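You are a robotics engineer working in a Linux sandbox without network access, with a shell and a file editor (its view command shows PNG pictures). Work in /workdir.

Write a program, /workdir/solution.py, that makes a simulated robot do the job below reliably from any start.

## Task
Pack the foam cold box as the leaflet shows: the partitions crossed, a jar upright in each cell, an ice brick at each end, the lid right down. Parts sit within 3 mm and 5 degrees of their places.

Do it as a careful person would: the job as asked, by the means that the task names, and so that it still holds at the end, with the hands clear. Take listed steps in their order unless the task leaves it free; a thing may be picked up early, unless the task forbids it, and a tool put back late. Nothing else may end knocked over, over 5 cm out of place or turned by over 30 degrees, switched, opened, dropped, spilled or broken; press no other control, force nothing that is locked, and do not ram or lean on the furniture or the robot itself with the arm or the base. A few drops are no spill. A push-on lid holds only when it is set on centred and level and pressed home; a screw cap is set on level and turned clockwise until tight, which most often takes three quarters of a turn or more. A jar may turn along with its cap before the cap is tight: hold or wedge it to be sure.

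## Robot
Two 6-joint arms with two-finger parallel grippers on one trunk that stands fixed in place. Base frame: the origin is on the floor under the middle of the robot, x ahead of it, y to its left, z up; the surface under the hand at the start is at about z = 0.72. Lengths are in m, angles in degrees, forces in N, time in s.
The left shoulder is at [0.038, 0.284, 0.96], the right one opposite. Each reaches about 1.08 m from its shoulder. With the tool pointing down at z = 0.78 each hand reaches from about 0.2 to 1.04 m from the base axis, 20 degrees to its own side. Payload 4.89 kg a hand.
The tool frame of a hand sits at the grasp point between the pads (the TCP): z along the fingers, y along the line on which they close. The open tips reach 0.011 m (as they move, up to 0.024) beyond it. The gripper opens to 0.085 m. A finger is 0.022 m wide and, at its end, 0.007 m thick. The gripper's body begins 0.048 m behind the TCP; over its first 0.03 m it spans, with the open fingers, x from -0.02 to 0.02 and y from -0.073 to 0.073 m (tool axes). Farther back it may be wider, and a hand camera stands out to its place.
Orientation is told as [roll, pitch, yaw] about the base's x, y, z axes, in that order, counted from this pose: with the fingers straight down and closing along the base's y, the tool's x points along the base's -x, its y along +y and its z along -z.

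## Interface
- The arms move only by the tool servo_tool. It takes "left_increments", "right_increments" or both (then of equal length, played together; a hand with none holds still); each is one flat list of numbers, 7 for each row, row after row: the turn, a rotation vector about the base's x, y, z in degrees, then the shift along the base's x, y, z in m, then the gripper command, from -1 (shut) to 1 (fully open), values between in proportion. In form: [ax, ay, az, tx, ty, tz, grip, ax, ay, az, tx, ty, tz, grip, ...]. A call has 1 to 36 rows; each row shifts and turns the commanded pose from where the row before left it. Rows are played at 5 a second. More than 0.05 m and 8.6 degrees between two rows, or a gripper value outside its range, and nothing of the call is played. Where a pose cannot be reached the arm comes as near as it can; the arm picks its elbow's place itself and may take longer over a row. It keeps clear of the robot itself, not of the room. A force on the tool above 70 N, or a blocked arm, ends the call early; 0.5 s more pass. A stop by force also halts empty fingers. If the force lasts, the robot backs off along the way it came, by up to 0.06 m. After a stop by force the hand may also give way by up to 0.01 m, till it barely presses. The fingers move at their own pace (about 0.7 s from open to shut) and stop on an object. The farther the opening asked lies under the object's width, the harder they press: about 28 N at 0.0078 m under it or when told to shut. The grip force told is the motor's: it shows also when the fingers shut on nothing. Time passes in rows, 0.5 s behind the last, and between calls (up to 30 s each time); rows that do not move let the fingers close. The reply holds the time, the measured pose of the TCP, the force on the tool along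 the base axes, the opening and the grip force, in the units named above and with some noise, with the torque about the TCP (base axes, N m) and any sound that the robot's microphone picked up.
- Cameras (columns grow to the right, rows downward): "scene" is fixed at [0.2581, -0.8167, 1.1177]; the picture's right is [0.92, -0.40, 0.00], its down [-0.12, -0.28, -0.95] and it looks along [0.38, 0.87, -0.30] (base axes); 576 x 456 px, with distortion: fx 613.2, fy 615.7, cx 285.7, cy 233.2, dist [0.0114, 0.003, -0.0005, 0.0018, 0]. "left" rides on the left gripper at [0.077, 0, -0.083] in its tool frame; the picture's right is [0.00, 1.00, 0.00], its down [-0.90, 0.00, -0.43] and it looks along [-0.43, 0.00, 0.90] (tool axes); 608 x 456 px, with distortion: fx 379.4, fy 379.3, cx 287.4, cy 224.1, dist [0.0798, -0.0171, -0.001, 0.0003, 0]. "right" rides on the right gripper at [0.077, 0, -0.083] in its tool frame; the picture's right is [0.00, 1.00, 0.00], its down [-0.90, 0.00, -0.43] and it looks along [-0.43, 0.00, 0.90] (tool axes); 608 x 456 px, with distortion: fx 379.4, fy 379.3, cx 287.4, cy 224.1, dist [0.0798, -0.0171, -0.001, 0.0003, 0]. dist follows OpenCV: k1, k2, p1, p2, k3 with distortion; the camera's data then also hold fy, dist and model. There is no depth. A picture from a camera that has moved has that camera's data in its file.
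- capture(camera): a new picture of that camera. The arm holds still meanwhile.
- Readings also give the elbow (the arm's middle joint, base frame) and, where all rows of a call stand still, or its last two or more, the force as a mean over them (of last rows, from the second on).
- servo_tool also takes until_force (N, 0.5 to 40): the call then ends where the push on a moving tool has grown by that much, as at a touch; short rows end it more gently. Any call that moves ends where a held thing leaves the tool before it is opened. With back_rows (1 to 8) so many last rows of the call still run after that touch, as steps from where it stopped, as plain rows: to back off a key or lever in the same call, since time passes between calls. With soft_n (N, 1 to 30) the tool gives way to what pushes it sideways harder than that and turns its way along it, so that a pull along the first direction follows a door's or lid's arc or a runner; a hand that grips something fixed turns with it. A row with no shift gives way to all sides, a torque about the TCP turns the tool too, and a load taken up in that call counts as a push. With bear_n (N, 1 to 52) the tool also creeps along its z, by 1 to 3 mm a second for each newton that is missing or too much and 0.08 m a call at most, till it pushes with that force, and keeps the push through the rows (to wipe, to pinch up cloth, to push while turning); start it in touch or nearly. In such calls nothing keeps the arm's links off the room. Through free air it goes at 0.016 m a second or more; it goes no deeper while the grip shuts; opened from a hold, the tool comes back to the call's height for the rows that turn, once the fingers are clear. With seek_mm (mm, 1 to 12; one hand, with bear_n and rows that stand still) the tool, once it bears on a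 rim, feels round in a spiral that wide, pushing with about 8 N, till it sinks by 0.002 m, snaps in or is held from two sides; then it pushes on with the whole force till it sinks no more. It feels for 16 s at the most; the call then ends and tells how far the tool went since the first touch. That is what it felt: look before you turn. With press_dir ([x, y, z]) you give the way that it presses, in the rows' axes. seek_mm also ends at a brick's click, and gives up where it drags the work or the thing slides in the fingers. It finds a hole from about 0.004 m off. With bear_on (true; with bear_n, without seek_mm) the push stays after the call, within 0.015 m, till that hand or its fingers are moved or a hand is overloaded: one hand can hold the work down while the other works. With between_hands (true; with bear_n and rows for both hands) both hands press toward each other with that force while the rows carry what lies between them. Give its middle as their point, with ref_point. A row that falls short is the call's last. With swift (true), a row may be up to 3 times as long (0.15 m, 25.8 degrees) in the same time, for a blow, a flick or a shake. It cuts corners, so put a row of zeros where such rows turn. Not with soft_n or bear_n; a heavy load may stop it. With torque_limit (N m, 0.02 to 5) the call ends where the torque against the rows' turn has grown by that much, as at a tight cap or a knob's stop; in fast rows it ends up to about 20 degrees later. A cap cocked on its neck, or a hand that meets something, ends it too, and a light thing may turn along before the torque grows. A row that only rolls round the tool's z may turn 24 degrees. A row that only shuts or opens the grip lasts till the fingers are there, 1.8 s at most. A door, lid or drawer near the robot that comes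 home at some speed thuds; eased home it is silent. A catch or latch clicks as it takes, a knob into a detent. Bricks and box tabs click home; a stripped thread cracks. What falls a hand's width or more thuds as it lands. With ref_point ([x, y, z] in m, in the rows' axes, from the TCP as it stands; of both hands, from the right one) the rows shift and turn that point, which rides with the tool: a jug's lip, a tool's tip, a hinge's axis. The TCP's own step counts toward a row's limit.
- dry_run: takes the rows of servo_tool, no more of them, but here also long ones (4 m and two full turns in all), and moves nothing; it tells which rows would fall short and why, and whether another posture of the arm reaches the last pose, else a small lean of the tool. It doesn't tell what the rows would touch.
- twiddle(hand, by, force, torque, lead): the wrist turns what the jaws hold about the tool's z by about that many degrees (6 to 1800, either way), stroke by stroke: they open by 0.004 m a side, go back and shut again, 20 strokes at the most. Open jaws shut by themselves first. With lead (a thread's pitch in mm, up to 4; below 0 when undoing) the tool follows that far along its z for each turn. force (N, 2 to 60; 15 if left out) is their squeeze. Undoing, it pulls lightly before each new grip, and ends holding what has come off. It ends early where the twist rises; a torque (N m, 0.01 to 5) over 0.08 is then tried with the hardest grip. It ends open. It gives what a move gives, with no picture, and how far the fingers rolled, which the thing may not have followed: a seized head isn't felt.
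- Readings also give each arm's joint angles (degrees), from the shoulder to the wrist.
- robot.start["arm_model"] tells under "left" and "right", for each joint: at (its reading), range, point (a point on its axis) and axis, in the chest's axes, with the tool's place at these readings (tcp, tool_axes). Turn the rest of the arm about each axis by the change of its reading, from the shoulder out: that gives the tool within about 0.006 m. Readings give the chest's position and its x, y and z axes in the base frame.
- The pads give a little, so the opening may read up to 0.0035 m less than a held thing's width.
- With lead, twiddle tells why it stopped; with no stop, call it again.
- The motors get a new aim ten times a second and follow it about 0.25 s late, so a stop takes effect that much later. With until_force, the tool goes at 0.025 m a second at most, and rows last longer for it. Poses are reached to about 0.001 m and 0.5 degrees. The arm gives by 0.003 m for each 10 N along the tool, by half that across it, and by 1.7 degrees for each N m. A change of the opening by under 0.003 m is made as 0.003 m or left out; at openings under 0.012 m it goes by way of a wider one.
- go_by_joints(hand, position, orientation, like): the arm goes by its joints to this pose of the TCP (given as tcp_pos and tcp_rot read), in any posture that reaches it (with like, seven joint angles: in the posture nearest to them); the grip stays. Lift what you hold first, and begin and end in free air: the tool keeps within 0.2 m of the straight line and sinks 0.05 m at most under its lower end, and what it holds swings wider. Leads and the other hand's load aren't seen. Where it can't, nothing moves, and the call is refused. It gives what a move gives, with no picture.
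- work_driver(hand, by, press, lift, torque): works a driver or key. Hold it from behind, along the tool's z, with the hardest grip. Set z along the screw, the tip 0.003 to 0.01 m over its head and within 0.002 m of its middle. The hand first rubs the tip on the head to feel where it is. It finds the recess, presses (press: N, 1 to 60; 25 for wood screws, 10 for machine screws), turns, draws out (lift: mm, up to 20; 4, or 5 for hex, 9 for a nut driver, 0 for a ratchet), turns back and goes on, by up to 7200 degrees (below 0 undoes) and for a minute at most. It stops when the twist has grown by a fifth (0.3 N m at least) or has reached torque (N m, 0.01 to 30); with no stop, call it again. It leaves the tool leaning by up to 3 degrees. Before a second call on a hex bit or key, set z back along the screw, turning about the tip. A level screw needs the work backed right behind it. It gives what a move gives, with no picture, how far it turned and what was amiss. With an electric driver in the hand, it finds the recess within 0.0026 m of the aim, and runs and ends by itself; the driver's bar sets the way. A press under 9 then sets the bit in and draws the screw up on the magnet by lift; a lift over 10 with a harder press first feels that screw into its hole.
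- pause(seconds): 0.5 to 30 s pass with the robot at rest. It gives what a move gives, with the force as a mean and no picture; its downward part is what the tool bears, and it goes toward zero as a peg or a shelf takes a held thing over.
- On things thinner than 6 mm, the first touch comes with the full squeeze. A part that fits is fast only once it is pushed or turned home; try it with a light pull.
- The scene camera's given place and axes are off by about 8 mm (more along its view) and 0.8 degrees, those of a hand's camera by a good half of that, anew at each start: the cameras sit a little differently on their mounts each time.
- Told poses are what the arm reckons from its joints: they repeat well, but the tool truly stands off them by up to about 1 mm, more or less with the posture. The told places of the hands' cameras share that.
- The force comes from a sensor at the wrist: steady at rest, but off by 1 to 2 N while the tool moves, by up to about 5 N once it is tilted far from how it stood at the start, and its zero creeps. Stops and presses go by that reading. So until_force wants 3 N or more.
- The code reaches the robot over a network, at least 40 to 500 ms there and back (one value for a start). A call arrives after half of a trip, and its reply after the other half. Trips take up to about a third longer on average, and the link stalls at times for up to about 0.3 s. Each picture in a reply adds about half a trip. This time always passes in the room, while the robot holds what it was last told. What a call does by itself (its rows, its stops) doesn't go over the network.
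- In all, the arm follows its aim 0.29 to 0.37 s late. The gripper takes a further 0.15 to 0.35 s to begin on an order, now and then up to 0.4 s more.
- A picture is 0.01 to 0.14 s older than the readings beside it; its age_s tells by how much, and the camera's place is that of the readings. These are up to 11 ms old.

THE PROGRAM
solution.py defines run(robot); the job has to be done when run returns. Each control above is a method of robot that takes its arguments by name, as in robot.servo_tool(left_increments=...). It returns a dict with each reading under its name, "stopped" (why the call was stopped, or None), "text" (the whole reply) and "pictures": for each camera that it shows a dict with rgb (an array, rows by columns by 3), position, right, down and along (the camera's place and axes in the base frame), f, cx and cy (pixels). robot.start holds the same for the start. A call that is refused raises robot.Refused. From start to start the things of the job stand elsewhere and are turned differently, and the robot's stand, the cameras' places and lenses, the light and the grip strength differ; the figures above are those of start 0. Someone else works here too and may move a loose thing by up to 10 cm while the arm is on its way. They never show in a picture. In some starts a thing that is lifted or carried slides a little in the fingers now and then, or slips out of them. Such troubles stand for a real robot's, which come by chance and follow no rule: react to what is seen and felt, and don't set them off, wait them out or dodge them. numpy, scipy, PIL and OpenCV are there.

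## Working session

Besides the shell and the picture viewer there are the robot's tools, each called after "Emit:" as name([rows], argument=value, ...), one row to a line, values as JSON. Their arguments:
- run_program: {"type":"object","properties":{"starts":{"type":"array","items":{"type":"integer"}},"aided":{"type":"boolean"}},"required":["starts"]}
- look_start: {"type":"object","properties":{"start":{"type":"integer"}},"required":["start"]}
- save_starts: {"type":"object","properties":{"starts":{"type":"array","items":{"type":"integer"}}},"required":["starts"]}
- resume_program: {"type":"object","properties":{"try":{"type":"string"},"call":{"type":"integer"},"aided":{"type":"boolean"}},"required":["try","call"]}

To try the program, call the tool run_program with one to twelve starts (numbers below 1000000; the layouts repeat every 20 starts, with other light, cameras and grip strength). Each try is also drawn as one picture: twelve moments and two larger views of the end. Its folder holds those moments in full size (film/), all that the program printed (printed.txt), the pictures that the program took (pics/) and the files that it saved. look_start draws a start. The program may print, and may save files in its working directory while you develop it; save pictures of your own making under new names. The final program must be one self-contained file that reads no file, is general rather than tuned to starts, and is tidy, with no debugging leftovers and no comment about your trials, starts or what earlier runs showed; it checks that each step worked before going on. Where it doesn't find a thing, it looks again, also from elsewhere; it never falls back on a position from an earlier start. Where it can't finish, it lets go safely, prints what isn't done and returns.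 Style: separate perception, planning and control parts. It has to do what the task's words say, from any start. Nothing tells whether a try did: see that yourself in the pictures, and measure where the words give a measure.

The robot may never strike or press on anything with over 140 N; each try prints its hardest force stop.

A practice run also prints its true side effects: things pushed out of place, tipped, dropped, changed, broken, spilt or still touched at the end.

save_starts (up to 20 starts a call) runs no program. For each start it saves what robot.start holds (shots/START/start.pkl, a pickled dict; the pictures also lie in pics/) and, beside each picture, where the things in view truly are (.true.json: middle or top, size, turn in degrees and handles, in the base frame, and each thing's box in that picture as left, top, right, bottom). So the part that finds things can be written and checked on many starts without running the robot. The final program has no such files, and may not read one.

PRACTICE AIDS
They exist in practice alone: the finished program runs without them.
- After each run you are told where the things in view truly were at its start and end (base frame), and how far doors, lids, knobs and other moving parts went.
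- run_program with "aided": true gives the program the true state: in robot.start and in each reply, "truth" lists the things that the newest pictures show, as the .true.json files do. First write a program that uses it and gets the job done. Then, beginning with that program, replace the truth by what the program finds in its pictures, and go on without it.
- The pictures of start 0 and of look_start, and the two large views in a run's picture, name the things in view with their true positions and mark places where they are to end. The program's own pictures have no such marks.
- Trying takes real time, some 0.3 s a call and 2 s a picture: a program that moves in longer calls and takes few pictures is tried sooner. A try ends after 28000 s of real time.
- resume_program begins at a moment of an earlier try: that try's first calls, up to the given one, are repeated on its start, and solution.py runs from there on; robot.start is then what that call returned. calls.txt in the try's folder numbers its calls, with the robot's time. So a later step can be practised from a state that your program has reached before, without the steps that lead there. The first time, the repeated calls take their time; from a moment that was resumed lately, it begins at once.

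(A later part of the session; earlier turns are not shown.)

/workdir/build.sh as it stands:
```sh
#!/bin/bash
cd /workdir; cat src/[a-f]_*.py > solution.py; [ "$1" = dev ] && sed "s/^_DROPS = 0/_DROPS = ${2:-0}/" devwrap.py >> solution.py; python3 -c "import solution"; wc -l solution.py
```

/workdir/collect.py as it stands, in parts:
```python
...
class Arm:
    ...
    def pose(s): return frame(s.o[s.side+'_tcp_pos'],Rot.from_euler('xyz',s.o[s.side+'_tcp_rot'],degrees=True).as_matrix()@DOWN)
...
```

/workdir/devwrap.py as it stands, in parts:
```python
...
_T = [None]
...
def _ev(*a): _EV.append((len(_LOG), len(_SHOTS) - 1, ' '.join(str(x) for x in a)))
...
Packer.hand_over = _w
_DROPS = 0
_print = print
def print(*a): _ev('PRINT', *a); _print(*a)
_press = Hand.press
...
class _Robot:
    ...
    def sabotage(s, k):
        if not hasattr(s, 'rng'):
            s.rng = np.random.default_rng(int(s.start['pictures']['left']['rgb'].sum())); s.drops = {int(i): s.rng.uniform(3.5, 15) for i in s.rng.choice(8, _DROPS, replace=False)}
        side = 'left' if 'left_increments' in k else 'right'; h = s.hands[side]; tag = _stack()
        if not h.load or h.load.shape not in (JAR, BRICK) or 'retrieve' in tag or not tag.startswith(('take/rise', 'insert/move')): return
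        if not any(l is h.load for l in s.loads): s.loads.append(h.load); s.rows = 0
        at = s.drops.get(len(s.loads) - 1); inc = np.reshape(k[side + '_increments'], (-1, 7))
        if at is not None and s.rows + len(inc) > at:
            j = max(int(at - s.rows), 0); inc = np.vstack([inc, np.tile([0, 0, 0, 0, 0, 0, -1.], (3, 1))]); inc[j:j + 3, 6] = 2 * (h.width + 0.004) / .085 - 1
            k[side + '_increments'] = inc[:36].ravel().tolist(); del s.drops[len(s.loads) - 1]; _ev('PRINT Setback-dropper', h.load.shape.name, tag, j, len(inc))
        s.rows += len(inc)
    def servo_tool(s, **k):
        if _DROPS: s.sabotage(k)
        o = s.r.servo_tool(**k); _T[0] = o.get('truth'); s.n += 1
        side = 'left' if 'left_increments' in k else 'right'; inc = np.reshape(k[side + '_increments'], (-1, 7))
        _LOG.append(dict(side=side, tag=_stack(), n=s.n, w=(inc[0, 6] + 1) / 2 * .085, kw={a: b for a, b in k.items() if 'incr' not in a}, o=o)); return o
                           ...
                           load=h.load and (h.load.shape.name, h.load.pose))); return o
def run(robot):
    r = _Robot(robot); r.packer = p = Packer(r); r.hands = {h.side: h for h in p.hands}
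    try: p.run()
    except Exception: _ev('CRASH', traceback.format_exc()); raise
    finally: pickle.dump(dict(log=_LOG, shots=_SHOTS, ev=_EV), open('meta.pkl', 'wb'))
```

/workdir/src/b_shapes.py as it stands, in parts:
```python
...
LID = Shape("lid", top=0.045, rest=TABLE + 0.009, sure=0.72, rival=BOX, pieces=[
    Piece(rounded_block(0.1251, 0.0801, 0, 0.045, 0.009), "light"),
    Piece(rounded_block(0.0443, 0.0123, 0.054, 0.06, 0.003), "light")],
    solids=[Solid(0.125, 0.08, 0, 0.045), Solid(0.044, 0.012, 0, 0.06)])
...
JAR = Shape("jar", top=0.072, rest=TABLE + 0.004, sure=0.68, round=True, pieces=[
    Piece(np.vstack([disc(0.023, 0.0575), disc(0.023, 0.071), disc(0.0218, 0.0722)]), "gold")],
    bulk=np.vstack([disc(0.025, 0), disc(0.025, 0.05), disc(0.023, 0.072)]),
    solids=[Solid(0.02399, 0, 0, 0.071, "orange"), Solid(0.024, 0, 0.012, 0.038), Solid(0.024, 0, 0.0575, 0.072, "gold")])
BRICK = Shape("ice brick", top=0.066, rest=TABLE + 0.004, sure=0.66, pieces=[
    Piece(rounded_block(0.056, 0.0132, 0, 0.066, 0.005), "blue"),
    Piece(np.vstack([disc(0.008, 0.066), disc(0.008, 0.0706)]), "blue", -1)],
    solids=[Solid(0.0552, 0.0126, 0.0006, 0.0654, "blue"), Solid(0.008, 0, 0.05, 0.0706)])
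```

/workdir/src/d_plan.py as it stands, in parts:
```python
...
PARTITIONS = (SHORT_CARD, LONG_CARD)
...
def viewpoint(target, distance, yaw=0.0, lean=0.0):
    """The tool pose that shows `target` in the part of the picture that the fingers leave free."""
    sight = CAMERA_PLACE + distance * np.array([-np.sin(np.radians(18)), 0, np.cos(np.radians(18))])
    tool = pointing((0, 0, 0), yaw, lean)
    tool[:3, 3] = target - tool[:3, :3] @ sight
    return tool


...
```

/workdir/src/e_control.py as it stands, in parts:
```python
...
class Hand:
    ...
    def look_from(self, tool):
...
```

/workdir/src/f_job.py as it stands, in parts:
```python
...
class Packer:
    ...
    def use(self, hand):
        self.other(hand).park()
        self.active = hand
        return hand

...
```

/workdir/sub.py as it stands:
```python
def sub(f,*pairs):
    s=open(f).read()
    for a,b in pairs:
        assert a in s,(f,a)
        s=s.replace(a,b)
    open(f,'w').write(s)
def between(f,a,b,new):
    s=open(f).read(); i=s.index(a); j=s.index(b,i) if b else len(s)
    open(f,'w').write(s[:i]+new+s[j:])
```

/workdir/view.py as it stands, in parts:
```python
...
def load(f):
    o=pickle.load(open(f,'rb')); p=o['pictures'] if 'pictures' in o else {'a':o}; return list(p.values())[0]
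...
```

```bash
cd /workdir && python3 - <<'E'
import pickle,glob
for r in sorted(glob.glob('runs/0*')):
    try: m=pickle.load(open(r+'/meta.pkl','rb'))
    except Exception: continue
    if 'ev' not in m: continue
    ev=m['ev']; last=''
    for c,k,t in ev:
        if 'slipped out' in t and 'dropper' not in last:
            L=m['log']; j=max(i for i in range(c) if 'rest' not in L[i]['tag']); 
            j0=max(i for i in range(c) if 'shut_on' in L[i]['tag'] or 'grasp' in L[i]['tag'] or 'take/set' in L[i]['tag'])
            print(r[5:],t[15:35],L[j]['tag'][-40:],L[j]['o'][L[j]['side']+'_tcp_pos'],'dt %.1f'%(L[j]['o']['t']-L[j0]['o']['t']))
        if t.startswith('PRINT'): last=t
E
```

```text
011_start30 the ice brick slippe insert/set_down/move/play [0.6948, 0.039, 0.8747] dt 10.4
011_start33 the jar slipped out  take/rise/move/play [0.6662, -0.3017, 0.8988] dt 1.4
011_start33 the ice brick slippe take/rise/move/play [0.8485, -0.2018, 0.8989] dt 1.4
011_start34 the jar slipped out  insert/move/play [0.6335, -0.0916, 0.9003] dt 3.5
011_start38 the ice brick slippe take/rise/move/play [0.8153, -0.2512, 0.8979] dt 1.5
011_start39 the lid slipped out  close_box/move/play [0.687, 0.2824, 0.8931] dt 6.1
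```

```bash
cd /workdir && cat > tmp/e2.py <<'E'
from sub import *
sub('devwrap.py',
("_DROPS = 0\n","_DROPS = 0\n_LIDS = 0\n"),
("""        if not h.load or h.load.shape not in (JAR, BRICK) or 'retrieve' in tag or not tag.startswith(('take/rise', 'insert/move')): return
        if not any(l is h.load for l in s.loads): s.loads.append(h.load); s.rows = 0
""","""        if not h.load or h.load.shape in PARTITIONS or 'retrieve' in tag or not tag.startswith(('take/rise', 'insert/move', 'close_box/move')): return
        if not any(l is h.load for l in s.loads):
            s.loads.append(h.load); s.rows = 0
            if h.load.shape is LID:
                s.drops = {}
                if sum(l.shape is LID for l in s.loads) <= _LIDS: s.drops[len(s.loads) - 1] = (s.rng.integers(2) + (h.pose[0, 3] > 9), s.rng.uniform(.15, .85))
        if h.load.shape is LID:
            s.rows += 1; inc = np.reshape(k[side + '_increments'], (-1, 7)); at = s.drops.get(len(s.loads) - 1)
            if at and (inc[:, 4].sum() < -.15 or (at[0] == 0 and s.rng.random() < .5 and len(inc) > 4)):
                j = int(at[1] * len(inc)); inc = np.vstack([inc, np.tile([0, 0, 0, 0, 0, 0, inc[0, 6]], (3, 1))]); inc[j:j + 3, 6] = 2 * (h.width + 0.006) / .085 - 1
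                k[side + '_increments'] = inc[:36].ravel().tolist(); del s.drops[len(s.loads) - 1]; _ev('PRINT Setback-dropper', 'lid', j, len(inc))
            return
"""),
("        if _DROPS: s.sabotage(k)","        if _DROPS or _LIDS: s.sabotage(k)"),
("def run(robot):","""_cb = Packer.clear_box
def _w(s):
    if _LIDS:
        T = [t for t in _T[0] or [] if t['name'] == 'foam lid']; h = s.use(s.hands[0])
        c = np.array(T[0]['centre']) if T else s.lid_home[:3, 3]
        for st in ((0.42, 0, 0), (0.33, 60, 12), (0.33, 0, -30), (0.33, -60, 12)): h.look_from(viewpoint(c + (0.01, -0.015, 0), *st))
        _ev('PRINT Setback-lid', [(t['centre'], t['yaw'], t['tilt']) for t in _T[0] or [] if t['name'] in ('foam lid', 'foam cold box')])
    return _cb(s)
Packer.clear_box = _w
def run(robot):"""))
sub('build.sh',('sed "s/^_DROPS = 0/_DROPS = ${2:-0}/"','sed "s/^_DROPS = 0/_DROPS = ${2:-0}/; s/^_LIDS = 0/_LIDS = ${3:-0}/"'))
E
PYTHONPATH=. python3 tmp/e2.py; ./build.sh dev 2 3
```

```text
1710 solution.py
```

Emit:
run_program(starts=[42,44,45,46,47,48,49,50,51,52,53,54], aided=true)

```text
start 42: the program ran to its end; ended at 645 s after 351 calls; force stops 0; side effects: none; picture: runs/017_start42/film.png
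truly, at the start (base frame, m): foam cold box middle [0.742, -0.091, 0.755], turned -91.0 degrees; short partition middle [0.629, 0.254, 0.754], turned -91.0 degrees; long partition middle [0.681, 0.253, 0.754], turned -91.0 degrees; crab roe jar middle [0.724, -0.301, 0.76], turned -84.0 degrees; crab roe jar middle [0.733, -0.385, 0.76], turned -84.0 degrees; crab roe jar middle [0.643, -0.31, 0.76], turned -84.0 degrees; crab roe jar middle [0.652, -0.393, 0.76], turned -84.0 degrees; blue ice brick middle [0.834, -0.292, 0.759], turned -84.0 degrees; blue ice brick middle [0.842, -0.371, 0.759], turned -84.0 degrees; foam lid middle [0.807, 0.251, 0.759], turned -91.0 degrees; partition rack middle [0.749, 0.252, 0.732], turned -91.0 degrees; jar tray middle [0.754, -0.34, 0.727], turned -84.0 degrees; red tape gun middle [0.753, -0.536, 0.749], turned 2.0 degrees; new waybill label middle [0.695, -0.665, 0.795], turned -90.0 degrees; label feeder middle [0.721, -0.665, 0.757], turned -90.0 degrees
truly, at the end (base frame, m): foam cold box middle [0.742, -0.092, 0.755], turned -90.0 degrees; blue ice brick middle [0.742, -0.182, 0.769], turned -90.0 degrees; foam lid middle [0.736, -0.058, 0.824], turned -88.0 degrees; new waybill label middle [0.695, -0.665, 0.795], turned -90.0 degrees
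Setback: the lid slipped out of the fingers.
Setback: the lid slipped out of the fingers.
Setback: the lid is no longer where it was.
Setback: the lid is no longer where it was.
Setback: the lid is no longer where it was.
Setback: the lid is no longer where it was.
Setback: the lid is no longer where it was.
Not in place: lid.

start 44: the program ran to its end; ended at 673 s after 309 calls; force stops 0; side effects: none; picture: runs/017_start44/film.png
truly, at the start (base frame, m): foam cold box middle [0.757, 0.059, 0.755], turned -83.0 degrees; short partition middle [0.607, 0.387, 0.754], turned -90.0 degrees; long partition middle [0.659, 0.387, 0.754], turned -90.0 degrees; crab roe jar middle [0.712, -0.159, 0.76], turned -83.0 degrees; crab roe jar middle [0.722, -0.242, 0.76], turned -83.0 degrees; crab roe jar middle [0.631, -0.168, 0.76], turned -83.0 degrees; crab roe jar middle [0.64, -0.252, 0.76], turned -83.0 degrees; blue ice brick middle [0.822, -0.148, 0.759], turned -83.0 degrees; blue ice brick middle [0.831, -0.228, 0.759], turned -83.0 degrees; foam lid middle [0.821, 0.424, 0.759], turned -37.0 degrees; partition rack middle [0.727, 0.387, 0.732], turned -90.0 degrees; new waybill label middle [0.695, -0.515, 0.795], turned -90.0 degrees; red tape gun middle [0.754, -0.386, 0.749], turned 2.0 degrees; label feeder middle [0.721, -0.515, 0.757], turned -90.0 degrees; jar tray middle [0.742, -0.198, 0.727], turned -83.0 degrees; cold box leaflet middle [1.036, 0.015, 0.853], turned -85.0 degrees
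truly, at the end (base frame, m): foam cold box middle [0.757, 0.06, 0.755], turned -83.0 degrees; short partition middle [0.756, 0.06, 0.759], turned -173.0 degrees; long partition middle [0.757, 0.059, 0.759], turned -83.0 degrees; crab roe jar middle [0.722, 0.091, 0.77], turned -76.0 degrees; crab roe jar middle [0.73, 0.022, 0.77], turned -76.0 degrees; crab roe jar middle [0.783, 0.098, 0.77], turned -70.0 degrees; crab roe jar middle [0.791, 0.03, 0.77], turned -76.0 degrees; blue ice brick middle [0.817, -0.078, 0.765], turned -83.0 degrees; blue ice brick middle [0.746, 0.15, 0.769], turned -83.0 degrees; foam lid middle [0.82, 0.424, 0.759], turned -37.0 degrees; new waybill label middle [0.695, -0.515, 0.795], turned -90.0 degrees; label feeder middle [0.721, -0.515, 0.757], turned -90.0 degrees; partition rack middle [0.726, 0.387, 0.732], turned -90.0 degrees; red tape gun middle [0.754, -0.386, 0.749], turned 2.0 degrees
Setback: the ice brick slipped out of the fingers.
Setback: the fallen ice brick cannot be got at.
Setback: the fallen ice brick cannot be got at.
Setback: the fallen ice brick cannot be got at.
Setback: the fallen ice brick cannot be got at.
Setback: the fallen ice brick cannot be got at.
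Not in place: ice brick, lid.

start 45: the program ran to its end; ended at 993 s after 455 calls; force stops 0; side effects: none; picture: runs/017_start45/film.png
truly, at the start (base frame, m): foam cold box middle [0.74, 0.009, 0.755], turned -122.0 degrees; short partition middle [0.639, 0.331, 0.754], turned -87.0 degrees; long partition middle [0.691, 0.333, 0.754], turned -87.0 degrees; crab roe jar middle [0.697, -0.215, 0.76], turned -87.0 degrees; crab roe jar middle [0.701, -0.299, 0.76], turned -87.0 degrees; crab roe jar middle [0.615, -0.219, 0.76], turned -87.0 degrees; crab roe jar middle [0.619, -0.303, 0.76], turned -87.0 degrees; blue ice brick middle [0.807, -0.212, 0.759], turned -87.0 degrees; blue ice brick middle [0.811, -0.291, 0.759], turned -87.0 degrees; foam lid middle [0.8, 0.374, 0.759], turned -95.0 degrees; new waybill label middle [0.695, -0.565, 0.795], turned -90.0 degrees; red tape gun middle [0.753, -0.436, 0.749], turned 2.0 degrees; jar tray middle [0.724, -0.256, 0.727], turned -87.0 degrees; label feeder middle [0.721, -0.565, 0.757], turned -90.0 degrees
truly, at the end (base frame, m): foam cold box middle [0.741, 0.011, 0.755], turned -123.0 degrees; short partition middle [0.741, 0.011, 0.759], turned 147.0 degrees; long partition middle [0.741, 0.011, 0.759], turned -123.0 degrees; crab roe jar middle [0.734, 0.056, 0.77], turned -119.0 degrees; crab roe jar middle [0.696, -0.002, 0.77], turned 63.0 degrees; crab roe jar middle [0.786, 0.023, 0.77], turned -120.0 degrees; crab roe jar middle [0.748, -0.036, 0.77], turned -138.0 degrees; blue ice brick middle [0.79, 0.087, 0.769], turned -124.0 degrees; blue ice brick middle [0.692, -0.065, 0.769], turned -124.0 degrees; foam lid middle [0.745, 0.31, 0.767], turned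 -101.0 degrees; new waybill label middle [0.695, -0.565, 0.795], turned -90.0 degrees; label feeder middle [0.721, -0.565, 0.757], turned -90.0 degrees; red tape gun middle [0.753, -0.436, 0.749], turned 2.0 degrees
Setback: the jar slipped out of the fingers.
Setback: the jar slipped out of the fingers.
Setback: the lid slipped out of the fingers.
Setback: no lid is to be seen within reach.
Setback: no lid is to be seen within reach.
Not in place: lid.

start 46: the program ran to its end; ended at 1448 s after 593 calls; force stops 0; side effects: none; picture: runs/017_start46/film.png
truly, at the start (base frame, m): foam cold box middle [0.7, 0.101, 0.755], turned -90.0 degrees; short partition middle [0.552, 0.43, 0.754], turned -88.0 degrees; long partition middle [0.604, 0.431, 0.754], turned -88.0 degrees; crab roe jar middle [0.696, -0.115, 0.76], turned -89.0 degrees; crab roe jar middle [0.698, -0.199, 0.76], turned -89.0 degrees; crab roe jar middle [0.614, -0.117, 0.76], turned -89.0 degrees; crab roe jar middle [0.616, -0.201, 0.76], turned -89.0 degrees; blue ice brick middle [0.806, -0.114, 0.759], turned -89.0 degrees; blue ice brick middle [0.808, -0.194, 0.759], turned -89.0 degrees; foam lid middle [0.73, 0.435, 0.759], turned -88.0 degrees; jar tray middle [0.722, -0.156, 0.727], turned -89.0 degrees; red tape gun middle [0.703, -0.336, 0.749], turned 2.0 degrees; new waybill label middle [0.645, -0.465, 0.795], turned -90.0 degrees; partition rack middle [0.672, 0.434, 0.732], turned -88.0 degrees; label feeder middle [0.671, -0.465, 0.757], turned -90.0 degrees
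truly, at the end (base frame, m): foam cold box middle [0.7, 0.105, 0.755], turned -92.0 degrees; blue ice brick middle [0.698, 0.015, 0.769], turned -91.0 degrees; foam lid middle [0.698, 0.247, 0.808], turned -90.0 degrees; new waybill label middle [0.645, -0.465, 0.795], turned -90.0 degrees; label feeder middle [0.671, -0.465, 0.757], turned -90.0 degrees; partition rack middle [0.672, 0.434, 0.732], turned -88.0 degrees; red tape gun middle [0.703, -0.336, 0.749], turned 2.0 degrees
Setback: the jar slipped out of the fingers.
Setback: the fallen jar cannot be got at.
Setback: the hands cannot pass the jar.
Setback: the ice brick slipped out of the fingers.
Setback: the lid slipped out of the fingers.
Setback: the box is not to be seen.
Setback: the box is not to be seen.
Not in place: lid.

start 47: the program ran to its end; ended at 301 s after 170 calls; force stops 0; side effects: none; picture: runs/017_start47/film.png
truly, at the start (base frame, m): foam cold box middle [0.72, 0.003, 0.755], turned -81.0 degrees; short partition middle [0.622, 0.342, 0.754], turned -92.0 degrees; long partition middle [0.674, 0.34, 0.754], turned -92.0 degrees; crab roe jar middle [0.732, -0.215, 0.76], turned -90.0 degrees; crab roe jar middle [0.731, -0.299, 0.76], turned -90.0 degrees; crab roe jar middle [0.65, -0.215, 0.76], turned -90.0 degrees; crab roe jar middle [0.649, -0.299, 0.76], turned -90.0 degrees; blue ice brick middle [0.842, -0.218, 0.759], turned -90.0 degrees; blue ice brick middle [0.841, -0.298, 0.759], turned -90.0 degrees; foam lid middle [0.8, 0.336, 0.759], turned -92.0 degrees; jar tray middle [0.756, -0.257, 0.727], turned -90.0 degrees; red tape gun middle [0.754, -0.436, 0.749], turned 2.0 degrees; new waybill label middle [0.695, -0.565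, 0.795], turned -90.0 degrees; partition rack middle [0.742, 0.338, 0.732], turned -92.0 degrees; label feeder middle [0.721, -0.565, 0.757], turned -90.0 degrees
truly, at the end (base frame, m): foam cold box middle [0.72, 0.003, 0.755], turned -81.0 degrees; short partition middle [0.72, 0.003, 0.759], turned -171.0 degrees; long partition middle [0.72, 0.002, 0.759], turned -81.0 degrees; crab roe jar middle [0.732, -0.215, 0.76], turned -90.0 degrees; crab roe jar middle [0.731, -0.299, 0.76], turned -90.0 degrees; crab roe jar middle [0.65, -0.215, 0.76], turned -90.0 degrees; crab roe jar middle [0.636, -0.267, 0.76], turned -90.0 degrees; blue ice brick middle [0.842, -0.218, 0.759], turned -90.0 degrees; blue ice brick middle [0.841, -0.298, 0.759], turned -90.0 degrees; foam lid middle [0.8, 0.336, 0.759], turned -92.0 degrees; new waybill label middle [0.695, -0.565, 0.795], turned -90.0 degrees; label feeder middle [0.721, -0.565, 0.757], turned -90.0 degrees; partition rack middle [0.742, 0.338, 0.732], turned -92.0 degrees; red tape gun middle [0.754, -0.436, 0.749], turned 2.0 degrees
Setback: the jar slipped out of the fingers.
Setback: the fingers met something on the way to the jar.
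Setback: the fingers met something on the way to the jar.
Setback: the fingers met something on the way to the jar.
Setback: the fingers met something on the way to the jar.
Setback: the fingers met something on the way to the jar.
Not in place: jar, jar, jar, jar, ice brick, ice brick, lid.

start 48: the program ran to its end; ended at 762 s after 362 calls; force stops 0; side effects: none; picture: runs/017_start48/film.png
truly, at the start (base frame, m): foam cold box middle [0.723, -0.045, 0.755], turned -89.0 degrees; short partition middle [0.604, 0.292, 0.754], turned -91.0 degrees; long partition middle [0.656, 0.291, 0.754], turned -91.0 degrees; crab roe jar middle [0.662, -0.249, 0.76], turned -94.0 degrees; crab roe jar middle [0.656, -0.333, 0.76], turned -94.0 degrees; crab roe jar middle [0.58, -0.243, 0.76], turned -94.0 degrees; crab roe jar middle [0.575, -0.327, 0.76], turned -94.0 degrees; blue ice brick middle [0.772, -0.258, 0.759], turned -94.0 degrees; blue ice brick middle [0.766, -0.338, 0.759], turned -94.0 degrees; foam lid middle [0.824, 0.327, 0.758], turned 86.0 degrees; new waybill label middle [0.645, -0.615, 0.795], turned -90.0 degrees; red tape gun middle [0.703, -0.486, 0.749], turned 2.0 degrees; label feeder middle [0.671, -0.615, 0.757], turned -90.0 degrees; partition rack middle [0.724, 0.291, 0.732], turned -91.0 degrees; jar tray middle [0.684, -0.292, 0.727], turned -94.0 degrees
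truly, at the end (base frame, m): foam cold box middle [0.724, -0.046, 0.755], turned -89.0 degrees; short partition middle [0.723, -0.046, 0.759], turned -179.0 degrees; long partition middle [0.724, -0.045, 0.759], turned -89.0 degrees; crab roe jar middle [0.692, -0.012, 0.77], turned -95.0 degrees; crab roe jar middle [0.756, -0.081, 0.77], turned -98.0 degrees; crab roe jar middle [0.755, -0.012, 0.77], turned -92.0 degrees; crab roe jar middle [0.694, -0.081, 0.77], turned -92.0 degrees; blue ice brick middle [0.725, -0.136, 0.769], turned -89.0 degrees; blue ice brick middle [0.723, 0.045, 0.769], turned -90.0 degrees; foam lid middle [0.824, 0.327, 0.758], turned 86.0 degrees; new waybill label middle [0.645, -0.615, 0.795], turned -90.0 degrees; red tape gun middle [0.703, -0.486, 0.749], turned 2.0 degrees; label feeder middle [0.671, -0.615, 0.757], turned -90.0 degrees; jar tray middle [0.684, -0.292, 0.727], turned -94.0 degrees; partition rack middle [0.723, 0.291, 0.732], turned -91.0 degrees
Setback: the jar slipped out of the fingers.
Setback: the jar slipped out of the fingers.
Setback: no lid is to be seen within reach.
Setback: no lid is to be seen within reach.
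Not in place: lid.

start 49: the program ran to its end; ended at 1027 s after 479 calls; force stops 0; side effects: none; picture: runs/017_start49/film.png
truly, at the start (base frame, m): foam cold box middle [0.78, 0.05, 0.755], turned -79.0 degrees; short partition middle [0.655, 0.409, 0.754], turned -92.0 degrees; long partition middle [0.707, 0.408, 0.754], turned -92.0 degrees; crab roe jar middle [0.716, -0.16, 0.76], turned -89.0 degrees; crab roe jar middle [0.717, -0.244, 0.76], turned -89.0 degrees; crab roe jar middle [0.634, -0.161, 0.76], turned -89.0 degrees; crab roe jar middle [0.635, -0.245, 0.76], turned -89.0 degrees; blue ice brick middle [0.826, -0.161, 0.759], turned -89.0 degrees; blue ice brick middle [0.827, -0.241, 0.759], turned -89.0 degrees; foam lid middle [0.872, 0.418, 0.759], turned -25.0 degrees; new waybill label middle [0.695, -0.515, 0.795], turned -90.0 degrees; red tape gun middle [0.753, -0.386, 0.749], turned 2.0 degrees; label feeder middle [0.721, -0.515, 0.757], turned -90.0 degrees; jar tray middle [0.742, -0.202, 0.727], turned -89.0 degrees; partition rack middle [0.775, 0.406, 0.732], turned -92.0 degrees
truly, at the end (base frame, m): foam cold box middle [0.782, 0.05, 0.755], turned -78.0 degrees; short partition middle [0.782, 0.05, 0.759], turned -168.0 degrees; long partition middle [0.783, 0.049, 0.759], turned -78.0 degrees; crab roe jar middle [0.745, 0.078, 0.77], turned -69.0 degrees; crab roe jar middle [0.759, 0.01, 0.77], turned -78.0 degrees; crab roe jar middle [0.806, 0.09, 0.77], turned -78.0 degrees; crab roe jar middle [0.819, 0.022, 0.77], turned -78.0 degrees; blue ice brick middle [0.764, 0.139, 0.769], turned 101.0 degrees; blue ice brick middle [0.801, -0.038, 0.769], turned -78.0 degrees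; foam lid middle [0.795, 0.419, 0.767], turned -27.0 degrees; new waybill label middle [0.695, -0.515, 0.795], turned -90.0 degrees; label feeder middle [0.721, -0.515, 0.757], turned -90.0 degrees; red tape gun middle [0.753, -0.386, 0.749], turned 2.0 degrees
Setback: the ice brick slipped out of the fingers.
Setback: the ice brick slipped out of the fingers.
Setback: the lid slipped out of the fingers.
Setback: no lid is to be seen within reach.
Setback: no lid is to be seen within reach.
Not in place: lid.

start 50: the program ran to its end; ended at 775 s after 376 calls; force stops 0; side effects: none; picture: runs/017_start50/film.png
truly, at the start (base frame, m): foam cold box middle [0.682, -0.05, 0.755], turned -99.0 degrees; short partition middle [0.579, 0.307, 0.754], turned -90.0 degrees; long partition middle [0.631, 0.307, 0.754], turned -90.0 degrees; crab roe jar middle [0.678, -0.256, 0.76], turned -88.0 degrees; crab roe jar middle [0.681, -0.34, 0.76], turned -88.0 degrees; crab roe jar middle [0.597, -0.259, 0.76], turned -88.0 degrees; crab roe jar middle [0.599, -0.343, 0.76], turned -88.0 degrees; blue ice brick middle [0.788, -0.255, 0.759], turned -88.0 degrees; blue ice brick middle [0.791, -0.335, 0.759], turned -88.0 degrees; foam lid middle [0.757, 0.308, 0.759], turned -90.0 degrees; jar tray middle [0.705, -0.297, 0.727], turned -88.0 degrees; red tape gun middle [0.704, -0.486, 0.749], turned 2.0 degrees; new waybill label middle [0.645, -0.615, 0.795], turned -90.0 degrees; label feeder middle [0.671, -0.615, 0.757], turned -90.0 degrees
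truly, at the end (base frame, m): foam cold box middle [0.682, -0.051, 0.755], turned -98.0 degrees; short partition middle [0.682, -0.051, 0.759], turned 172.0 degrees; long partition middle [0.682, -0.052, 0.759], turned -98.0 degrees; crab roe jar middle [0.708, -0.091, 0.77], turned -95.0 degrees; crab roe jar middle [0.648, -0.081, 0.77], turned -97.0 degrees; crab roe jar middle [0.718, -0.021, 0.77], turned -96.0 degrees; blue ice brick middle [0.669, -0.14, 0.769], turned -98.0 degrees; foam lid middle [0.683, 0.11, 0.803], turned -94.0 degrees; new waybill label middle [0.645, -0.615, 0.795], turned -90.0 degrees; red tape gun middle [0.704, -0.486, 0.749], turned 2.0 degrees; label feeder middle [0.671, -0.615, 0.757], turned -90.0 degrees; partition rack middle [0.699, 0.308, 0.732], turned -90.0 degrees; jar tray middle [0.705, -0.297, 0.727], turned -88.0 degrees
Setback: the jar slipped out of the fingers.
Setback: the jar slipped out of the fingers.
Setback: the lid slipped out of the fingers.
Setback: the lid slipped out of the fingers.
Setback: the lid slipped out of the fingers.
Setback: the box is not to be seen.
Setback: the box is not to be seen.
Not in place: lid.

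start 51: the program ran to its end; ended at 436 s after 190 calls; force stops 0; side effects: none; picture: runs/017_start51/film.png
truly, at the start (base frame, m): foam cold box middle [0.735, -0.044, 0.755], turned -87.0 degrees; short partition middle [0.57, 0.312, 0.754], turned -94.0 degrees; long partition middle [0.622, 0.308, 0.754], turned -94.0 degrees; crab roe jar middle [0.648, -0.247, 0.76], turned -87.0 degrees; crab roe jar middle [0.652, -0.331, 0.76], turned -87.0 degrees; crab roe jar middle [0.566, -0.251, 0.76], turned -87.0 degrees; crab roe jar middle [0.57, -0.335, 0.76], turned -87.0 degrees; blue ice brick middle [0.758, -0.244, 0.759], turned -87.0 degrees; blue ice brick middle [0.762, -0.324, 0.759], turned -87.0 degrees; foam lid middle [0.783, 0.288, 0.759], turned 89.0 degrees; new waybill label middle [0.645, -0.615, 0.795], turned -90.0 degrees; red tape gun middle [0.704, -0.486, 0.749], turned 2.0 degrees; partition rack middle [0.689, 0.303, 0.732], turned -94.0 degrees; label feeder middle [0.671, -0.615, 0.757], turned -90.0 degrees; jar tray middle [0.675, -0.288, 0.727], turned -87.0 degrees
truly, at the end (base frame, m): foam cold box middle [0.741, -0.041, 0.755], turned -85.0 degrees; short partition middle [0.741, -0.041, 0.759], turned -175.0 degrees; long partition middle [0.741, -0.041, 0.759], turned -85.0 degrees; crab roe jar middle [0.648, -0.247, 0.76], turned -87.0 degrees; crab roe jar middle [0.652, -0.331, 0.76], turned -87.0 degrees; crab roe jar middle [0.768, -0.006, 0.77], turned -79.0 degrees; crab roe jar middle [0.775, -0.065, 0.77], turned 4.0 degrees; blue ice brick middle [0.758, -0.244, 0.759], turned -87.0 degrees; blue ice brick middle [0.762, -0.324, 0.759], turned -87.0 degrees; foam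 lid middle [0.783, 0.288, 0.759], turned 89.0 degrees; new waybill label middle [0.645, -0.615, 0.795], turned -90.0 degrees; red tape gun middle [0.704, -0.486, 0.749], turned 2.0 degrees; label feeder middle [0.671, -0.615, 0.757], turned -90.0 degrees; jar tray middle [0.675, -0.288, 0.727], turned -87.0 degrees; partition rack middle [0.69, 0.303, 0.732], turned -94.0 degrees
Setback: the jar slipped out of the fingers.
Setback: the fallen jar cannot be got at.
Setback: the fallen jar cannot be got at.
Setback: the fallen jar cannot be got at.
Setback: the fallen jar cannot be got at.
Setback: the fallen jar cannot be got at.
Not in place: jar, jar, jar, jar, ice brick, ice brick, lid.

start 52: the program ran to its end; ended at 822 s after 348 calls; force stops 0; side effects: cold ice1 on the floor; picture: runs/017_start52/film.png
truly, at the start (base frame, m): foam cold box middle [0.691, -0.044, 0.755], turned -90.0 degrees; short partition middle [0.615, 0.297, 0.754], turned -88.0 degrees; long partition middle [0.667, 0.299, 0.754], turned -88.0 degrees; crab roe jar middle [0.693, -0.245, 0.76], turned -96.0 degrees; crab roe jar middle [0.685, -0.329, 0.76], turned -96.0 degrees; crab roe jar middle [0.612, -0.237, 0.76], turned -96.0 degrees; crab roe jar middle [0.603, -0.321, 0.76], turned -96.0 degrees; blue ice brick middle [0.802, -0.259, 0.759], turned -96.0 degrees; blue ice brick middle [0.794, -0.338, 0.759], turned -96.0 degrees; foam lid middle [0.793, 0.304, 0.759], turned -88.0 degrees; jar tray middle [0.714, -0.29, 0.727], turned -96.0 degrees; red tape gun middle [0.703, -0.486, 0.749], turned 2.0 degrees; partition rack middle [0.735, 0.302, 0.732], turned -88.0 degrees; new waybill label middle [0.645, -0.615, 0.795], turned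 -90.0 degrees; label feeder middle [0.671, -0.615, 0.757], turned -90.0 degrees
truly, at the end (base frame, m): foam cold box middle [0.692, -0.044, 0.755], turned -90.0 degrees; short partition middle [0.693, -0.045, 0.759], turned -180.0 degrees; long partition middle [0.693, -0.045, 0.759], turned -90.0 degrees; crab roe jar middle [0.663, -0.079, 0.77], turned -96.0 degrees; crab roe jar middle [0.662, -0.01, 0.77], turned -96.0 degrees; crab roe jar middle [0.724, -0.08, 0.77], turned -96.0 degrees; crab roe jar middle [0.723, -0.01, 0.77], turned -97.0 degrees; blue ice brick middle [0.357, -0.357, 0.013], turned 150.0 degrees; blue ice brick middle [0.693, 0.045, 0.769], turned -91.0 degrees; foam lid middle [0.794, 0.304, 0.759], turned -88.0 degrees; new waybill label middle [0.645, -0.615, 0.795], turned -90.0 degrees; red tape gun middle [0.703, -0.486, 0.749], turned 2.0 degrees; label feeder middle [0.671, -0.615, 0.757], turned -90.0 degrees; jar tray middle [0.714, -0.29, 0.727], turned -96.0 degrees; partition rack middle [0.736, 0.302, 0.732], turned -88.0 degrees
Setback: the ice brick slipped out of the fingers.
Setback: the ice brick slipped out of the fingers.
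Setback: no ice brick is to be seen within reach.
Setback: no ice brick is to be seen within reach.
Not in place: ice brick, lid.

start 53: the program ran to its end; ended at 1169 s after 497 calls; force stops 0; side effects: none; picture: runs/017_start53/film.png
truly, at the start (base frame, m): foam cold box middle [0.706, 0.009, 0.755], turned -83.0 degrees; short partition middle [0.649, 0.348, 0.754], turned -88.0 degrees; long partition middle [0.701, 0.35, 0.754], turned -88.0 degrees; crab roe jar middle [0.739, -0.209, 0.76], turned -84.0 degrees; crab roe jar middle [0.748, -0.293, 0.76], turned -84.0 degrees; crab roe jar middle [0.658, -0.217, 0.76], turned -84.0 degrees; crab roe jar middle [0.666, -0.301, 0.76], turned -84.0 degrees; blue ice brick middle [0.849, -0.2, 0.759], turned -84.0 degrees; blue ice brick middle [0.857, -0.28, 0.759], turned -84.0 degrees; foam lid middle [0.827, 0.355, 0.759], turned -88.0 degrees; partition rack middle [0.769, 0.353, 0.732], turned -88.0 degrees; red tape gun middle [0.753, -0.436, 0.749], turned 2.0 degrees; new waybill label middle [0.695, -0.565, 0.795], turned -90.0 degrees; label feeder middle [0.721, -0.565, 0.757], turned -90.0 degrees; jar tray middle [0.768, -0.248, 0.727], turned -84.0 degrees
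truly, at the end (base frame, m): foam cold box middle [0.706, 0.008, 0.755], turned -83.0 degrees; long partition middle [0.706, 0.008, 0.759], turned -83.0 degrees; crab roe jar middle [0.742, -0.022, 0.77], turned -77.0 degrees; crab roe jar middle [0.671, 0.039, 0.77], turned -77.0 degrees; crab roe jar middle [0.681, -0.03, 0.77], turned -2.0 degrees; blue ice brick middle [0.718, -0.081, 0.769], turned -82.0 degrees; foam lid middle [0.707, 0.099, 0.821], turned -80.0 degrees; new waybill label middle [0.695, -0.565, 0.795], turned -90.0 degrees; label feeder middle [0.721, -0.565, 0.757], turned -90.0 degrees; red tape gun middle [0.753, -0.436, 0.749], turned 2.0 degrees
Setback: the jar slipped out of the fingers.
Setback: the fallen jar cannot be got at.
Setback: the jar slipped out of the fingers.
Setback: the lid slipped out of the fingers.
Setback: the lid slipped out of the fingers.
Setback: the box is not to be seen.
Setback: the box is not to be seen.
Not in place: lid.

start 54: the program ran to its end; ended at 312 s after 172 calls; force stops 0; side effects: none; picture: runs/017_start54/film.png
truly, at the start (base frame, m): foam cold box middle [0.662, -0.053, 0.755], turned -90.0 degrees; short partition middle [0.563, 0.3, 0.754], turned -95.0 degrees; long partition middle [0.615, 0.295, 0.754], turned -95.0 degrees; crab roe jar middle [0.682, -0.249, 0.76], turned -93.0 degrees; crab roe jar middle [0.677, -0.333, 0.76], turned -93.0 degrees; crab roe jar middle [0.6, -0.244, 0.76], turned -93.0 degrees; crab roe jar middle [0.595, -0.328, 0.76], turned -93.0 degrees; blue ice brick middle [0.792, -0.257, 0.759], turned -93.0 degrees; blue ice brick middle [0.787, -0.337, 0.759], turned -93.0 degrees; foam lid middle [0.74, 0.283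, 0.759], turned -95.0 degrees; red tape gun middle [0.703, -0.486, 0.749], turned 2.0 degrees; jar tray middle [0.705, -0.292, 0.727], turned -93.0 degrees; new waybill label middle [0.645, -0.615, 0.795], turned -90.0 degrees; label feeder middle [0.671, -0.615, 0.757], turned -90.0 degrees; partition rack middle [0.683, 0.289, 0.732], turned -95.0 degrees
truly, at the end (base frame, m): foam cold box middle [0.662, -0.053, 0.755], turned -89.0 degrees; short partition middle [0.661, -0.053, 0.759], turned -179.0 degrees; long partition middle [0.661, -0.053, 0.759], turned -89.0 degrees; crab roe jar middle [0.682, -0.249, 0.76], turned -93.0 degrees; crab roe jar middle [0.677, -0.333, 0.76], turned -93.0 degrees; crab roe jar middle [0.6, -0.244, 0.76], turned -93.0 degrees; crab roe jar middle [0.604, -0.303, 0.76], turned -95.0 degrees; blue ice brick middle [0.792, -0.257, 0.759], turned -93.0 degrees; blue ice brick middle [0.787, -0.337, 0.759], turned -93.0 degrees; foam lid middle [0.74, 0.284, 0.759], turned -95.0 degrees; new waybill label middle [0.645, -0.615, 0.795], turned -90.0 degrees; red tape gun middle [0.703, -0.486, 0.749], turned 2.0 degrees; label feeder middle [0.671, -0.615, 0.757], turned -90.0 degrees; partition rack middle [0.682, 0.289, 0.732], turned -95.0 degrees; jar tray middle [0.705, -0.292, 0.727], turned -93.0 degrees
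Setback: the jar slipped out of the fingers.
Setback: the fingers met something on the way to the jar.
Setback: the fingers met something on the way to the jar.
Setback: the fingers met something on the way to the jar.
Setback: the fingers met something on the way to the jar.
Setback: the fingers met something on the way to the jar.
Not in place: jar, jar, jar, jar, ice brick, ice brick, lid.
```

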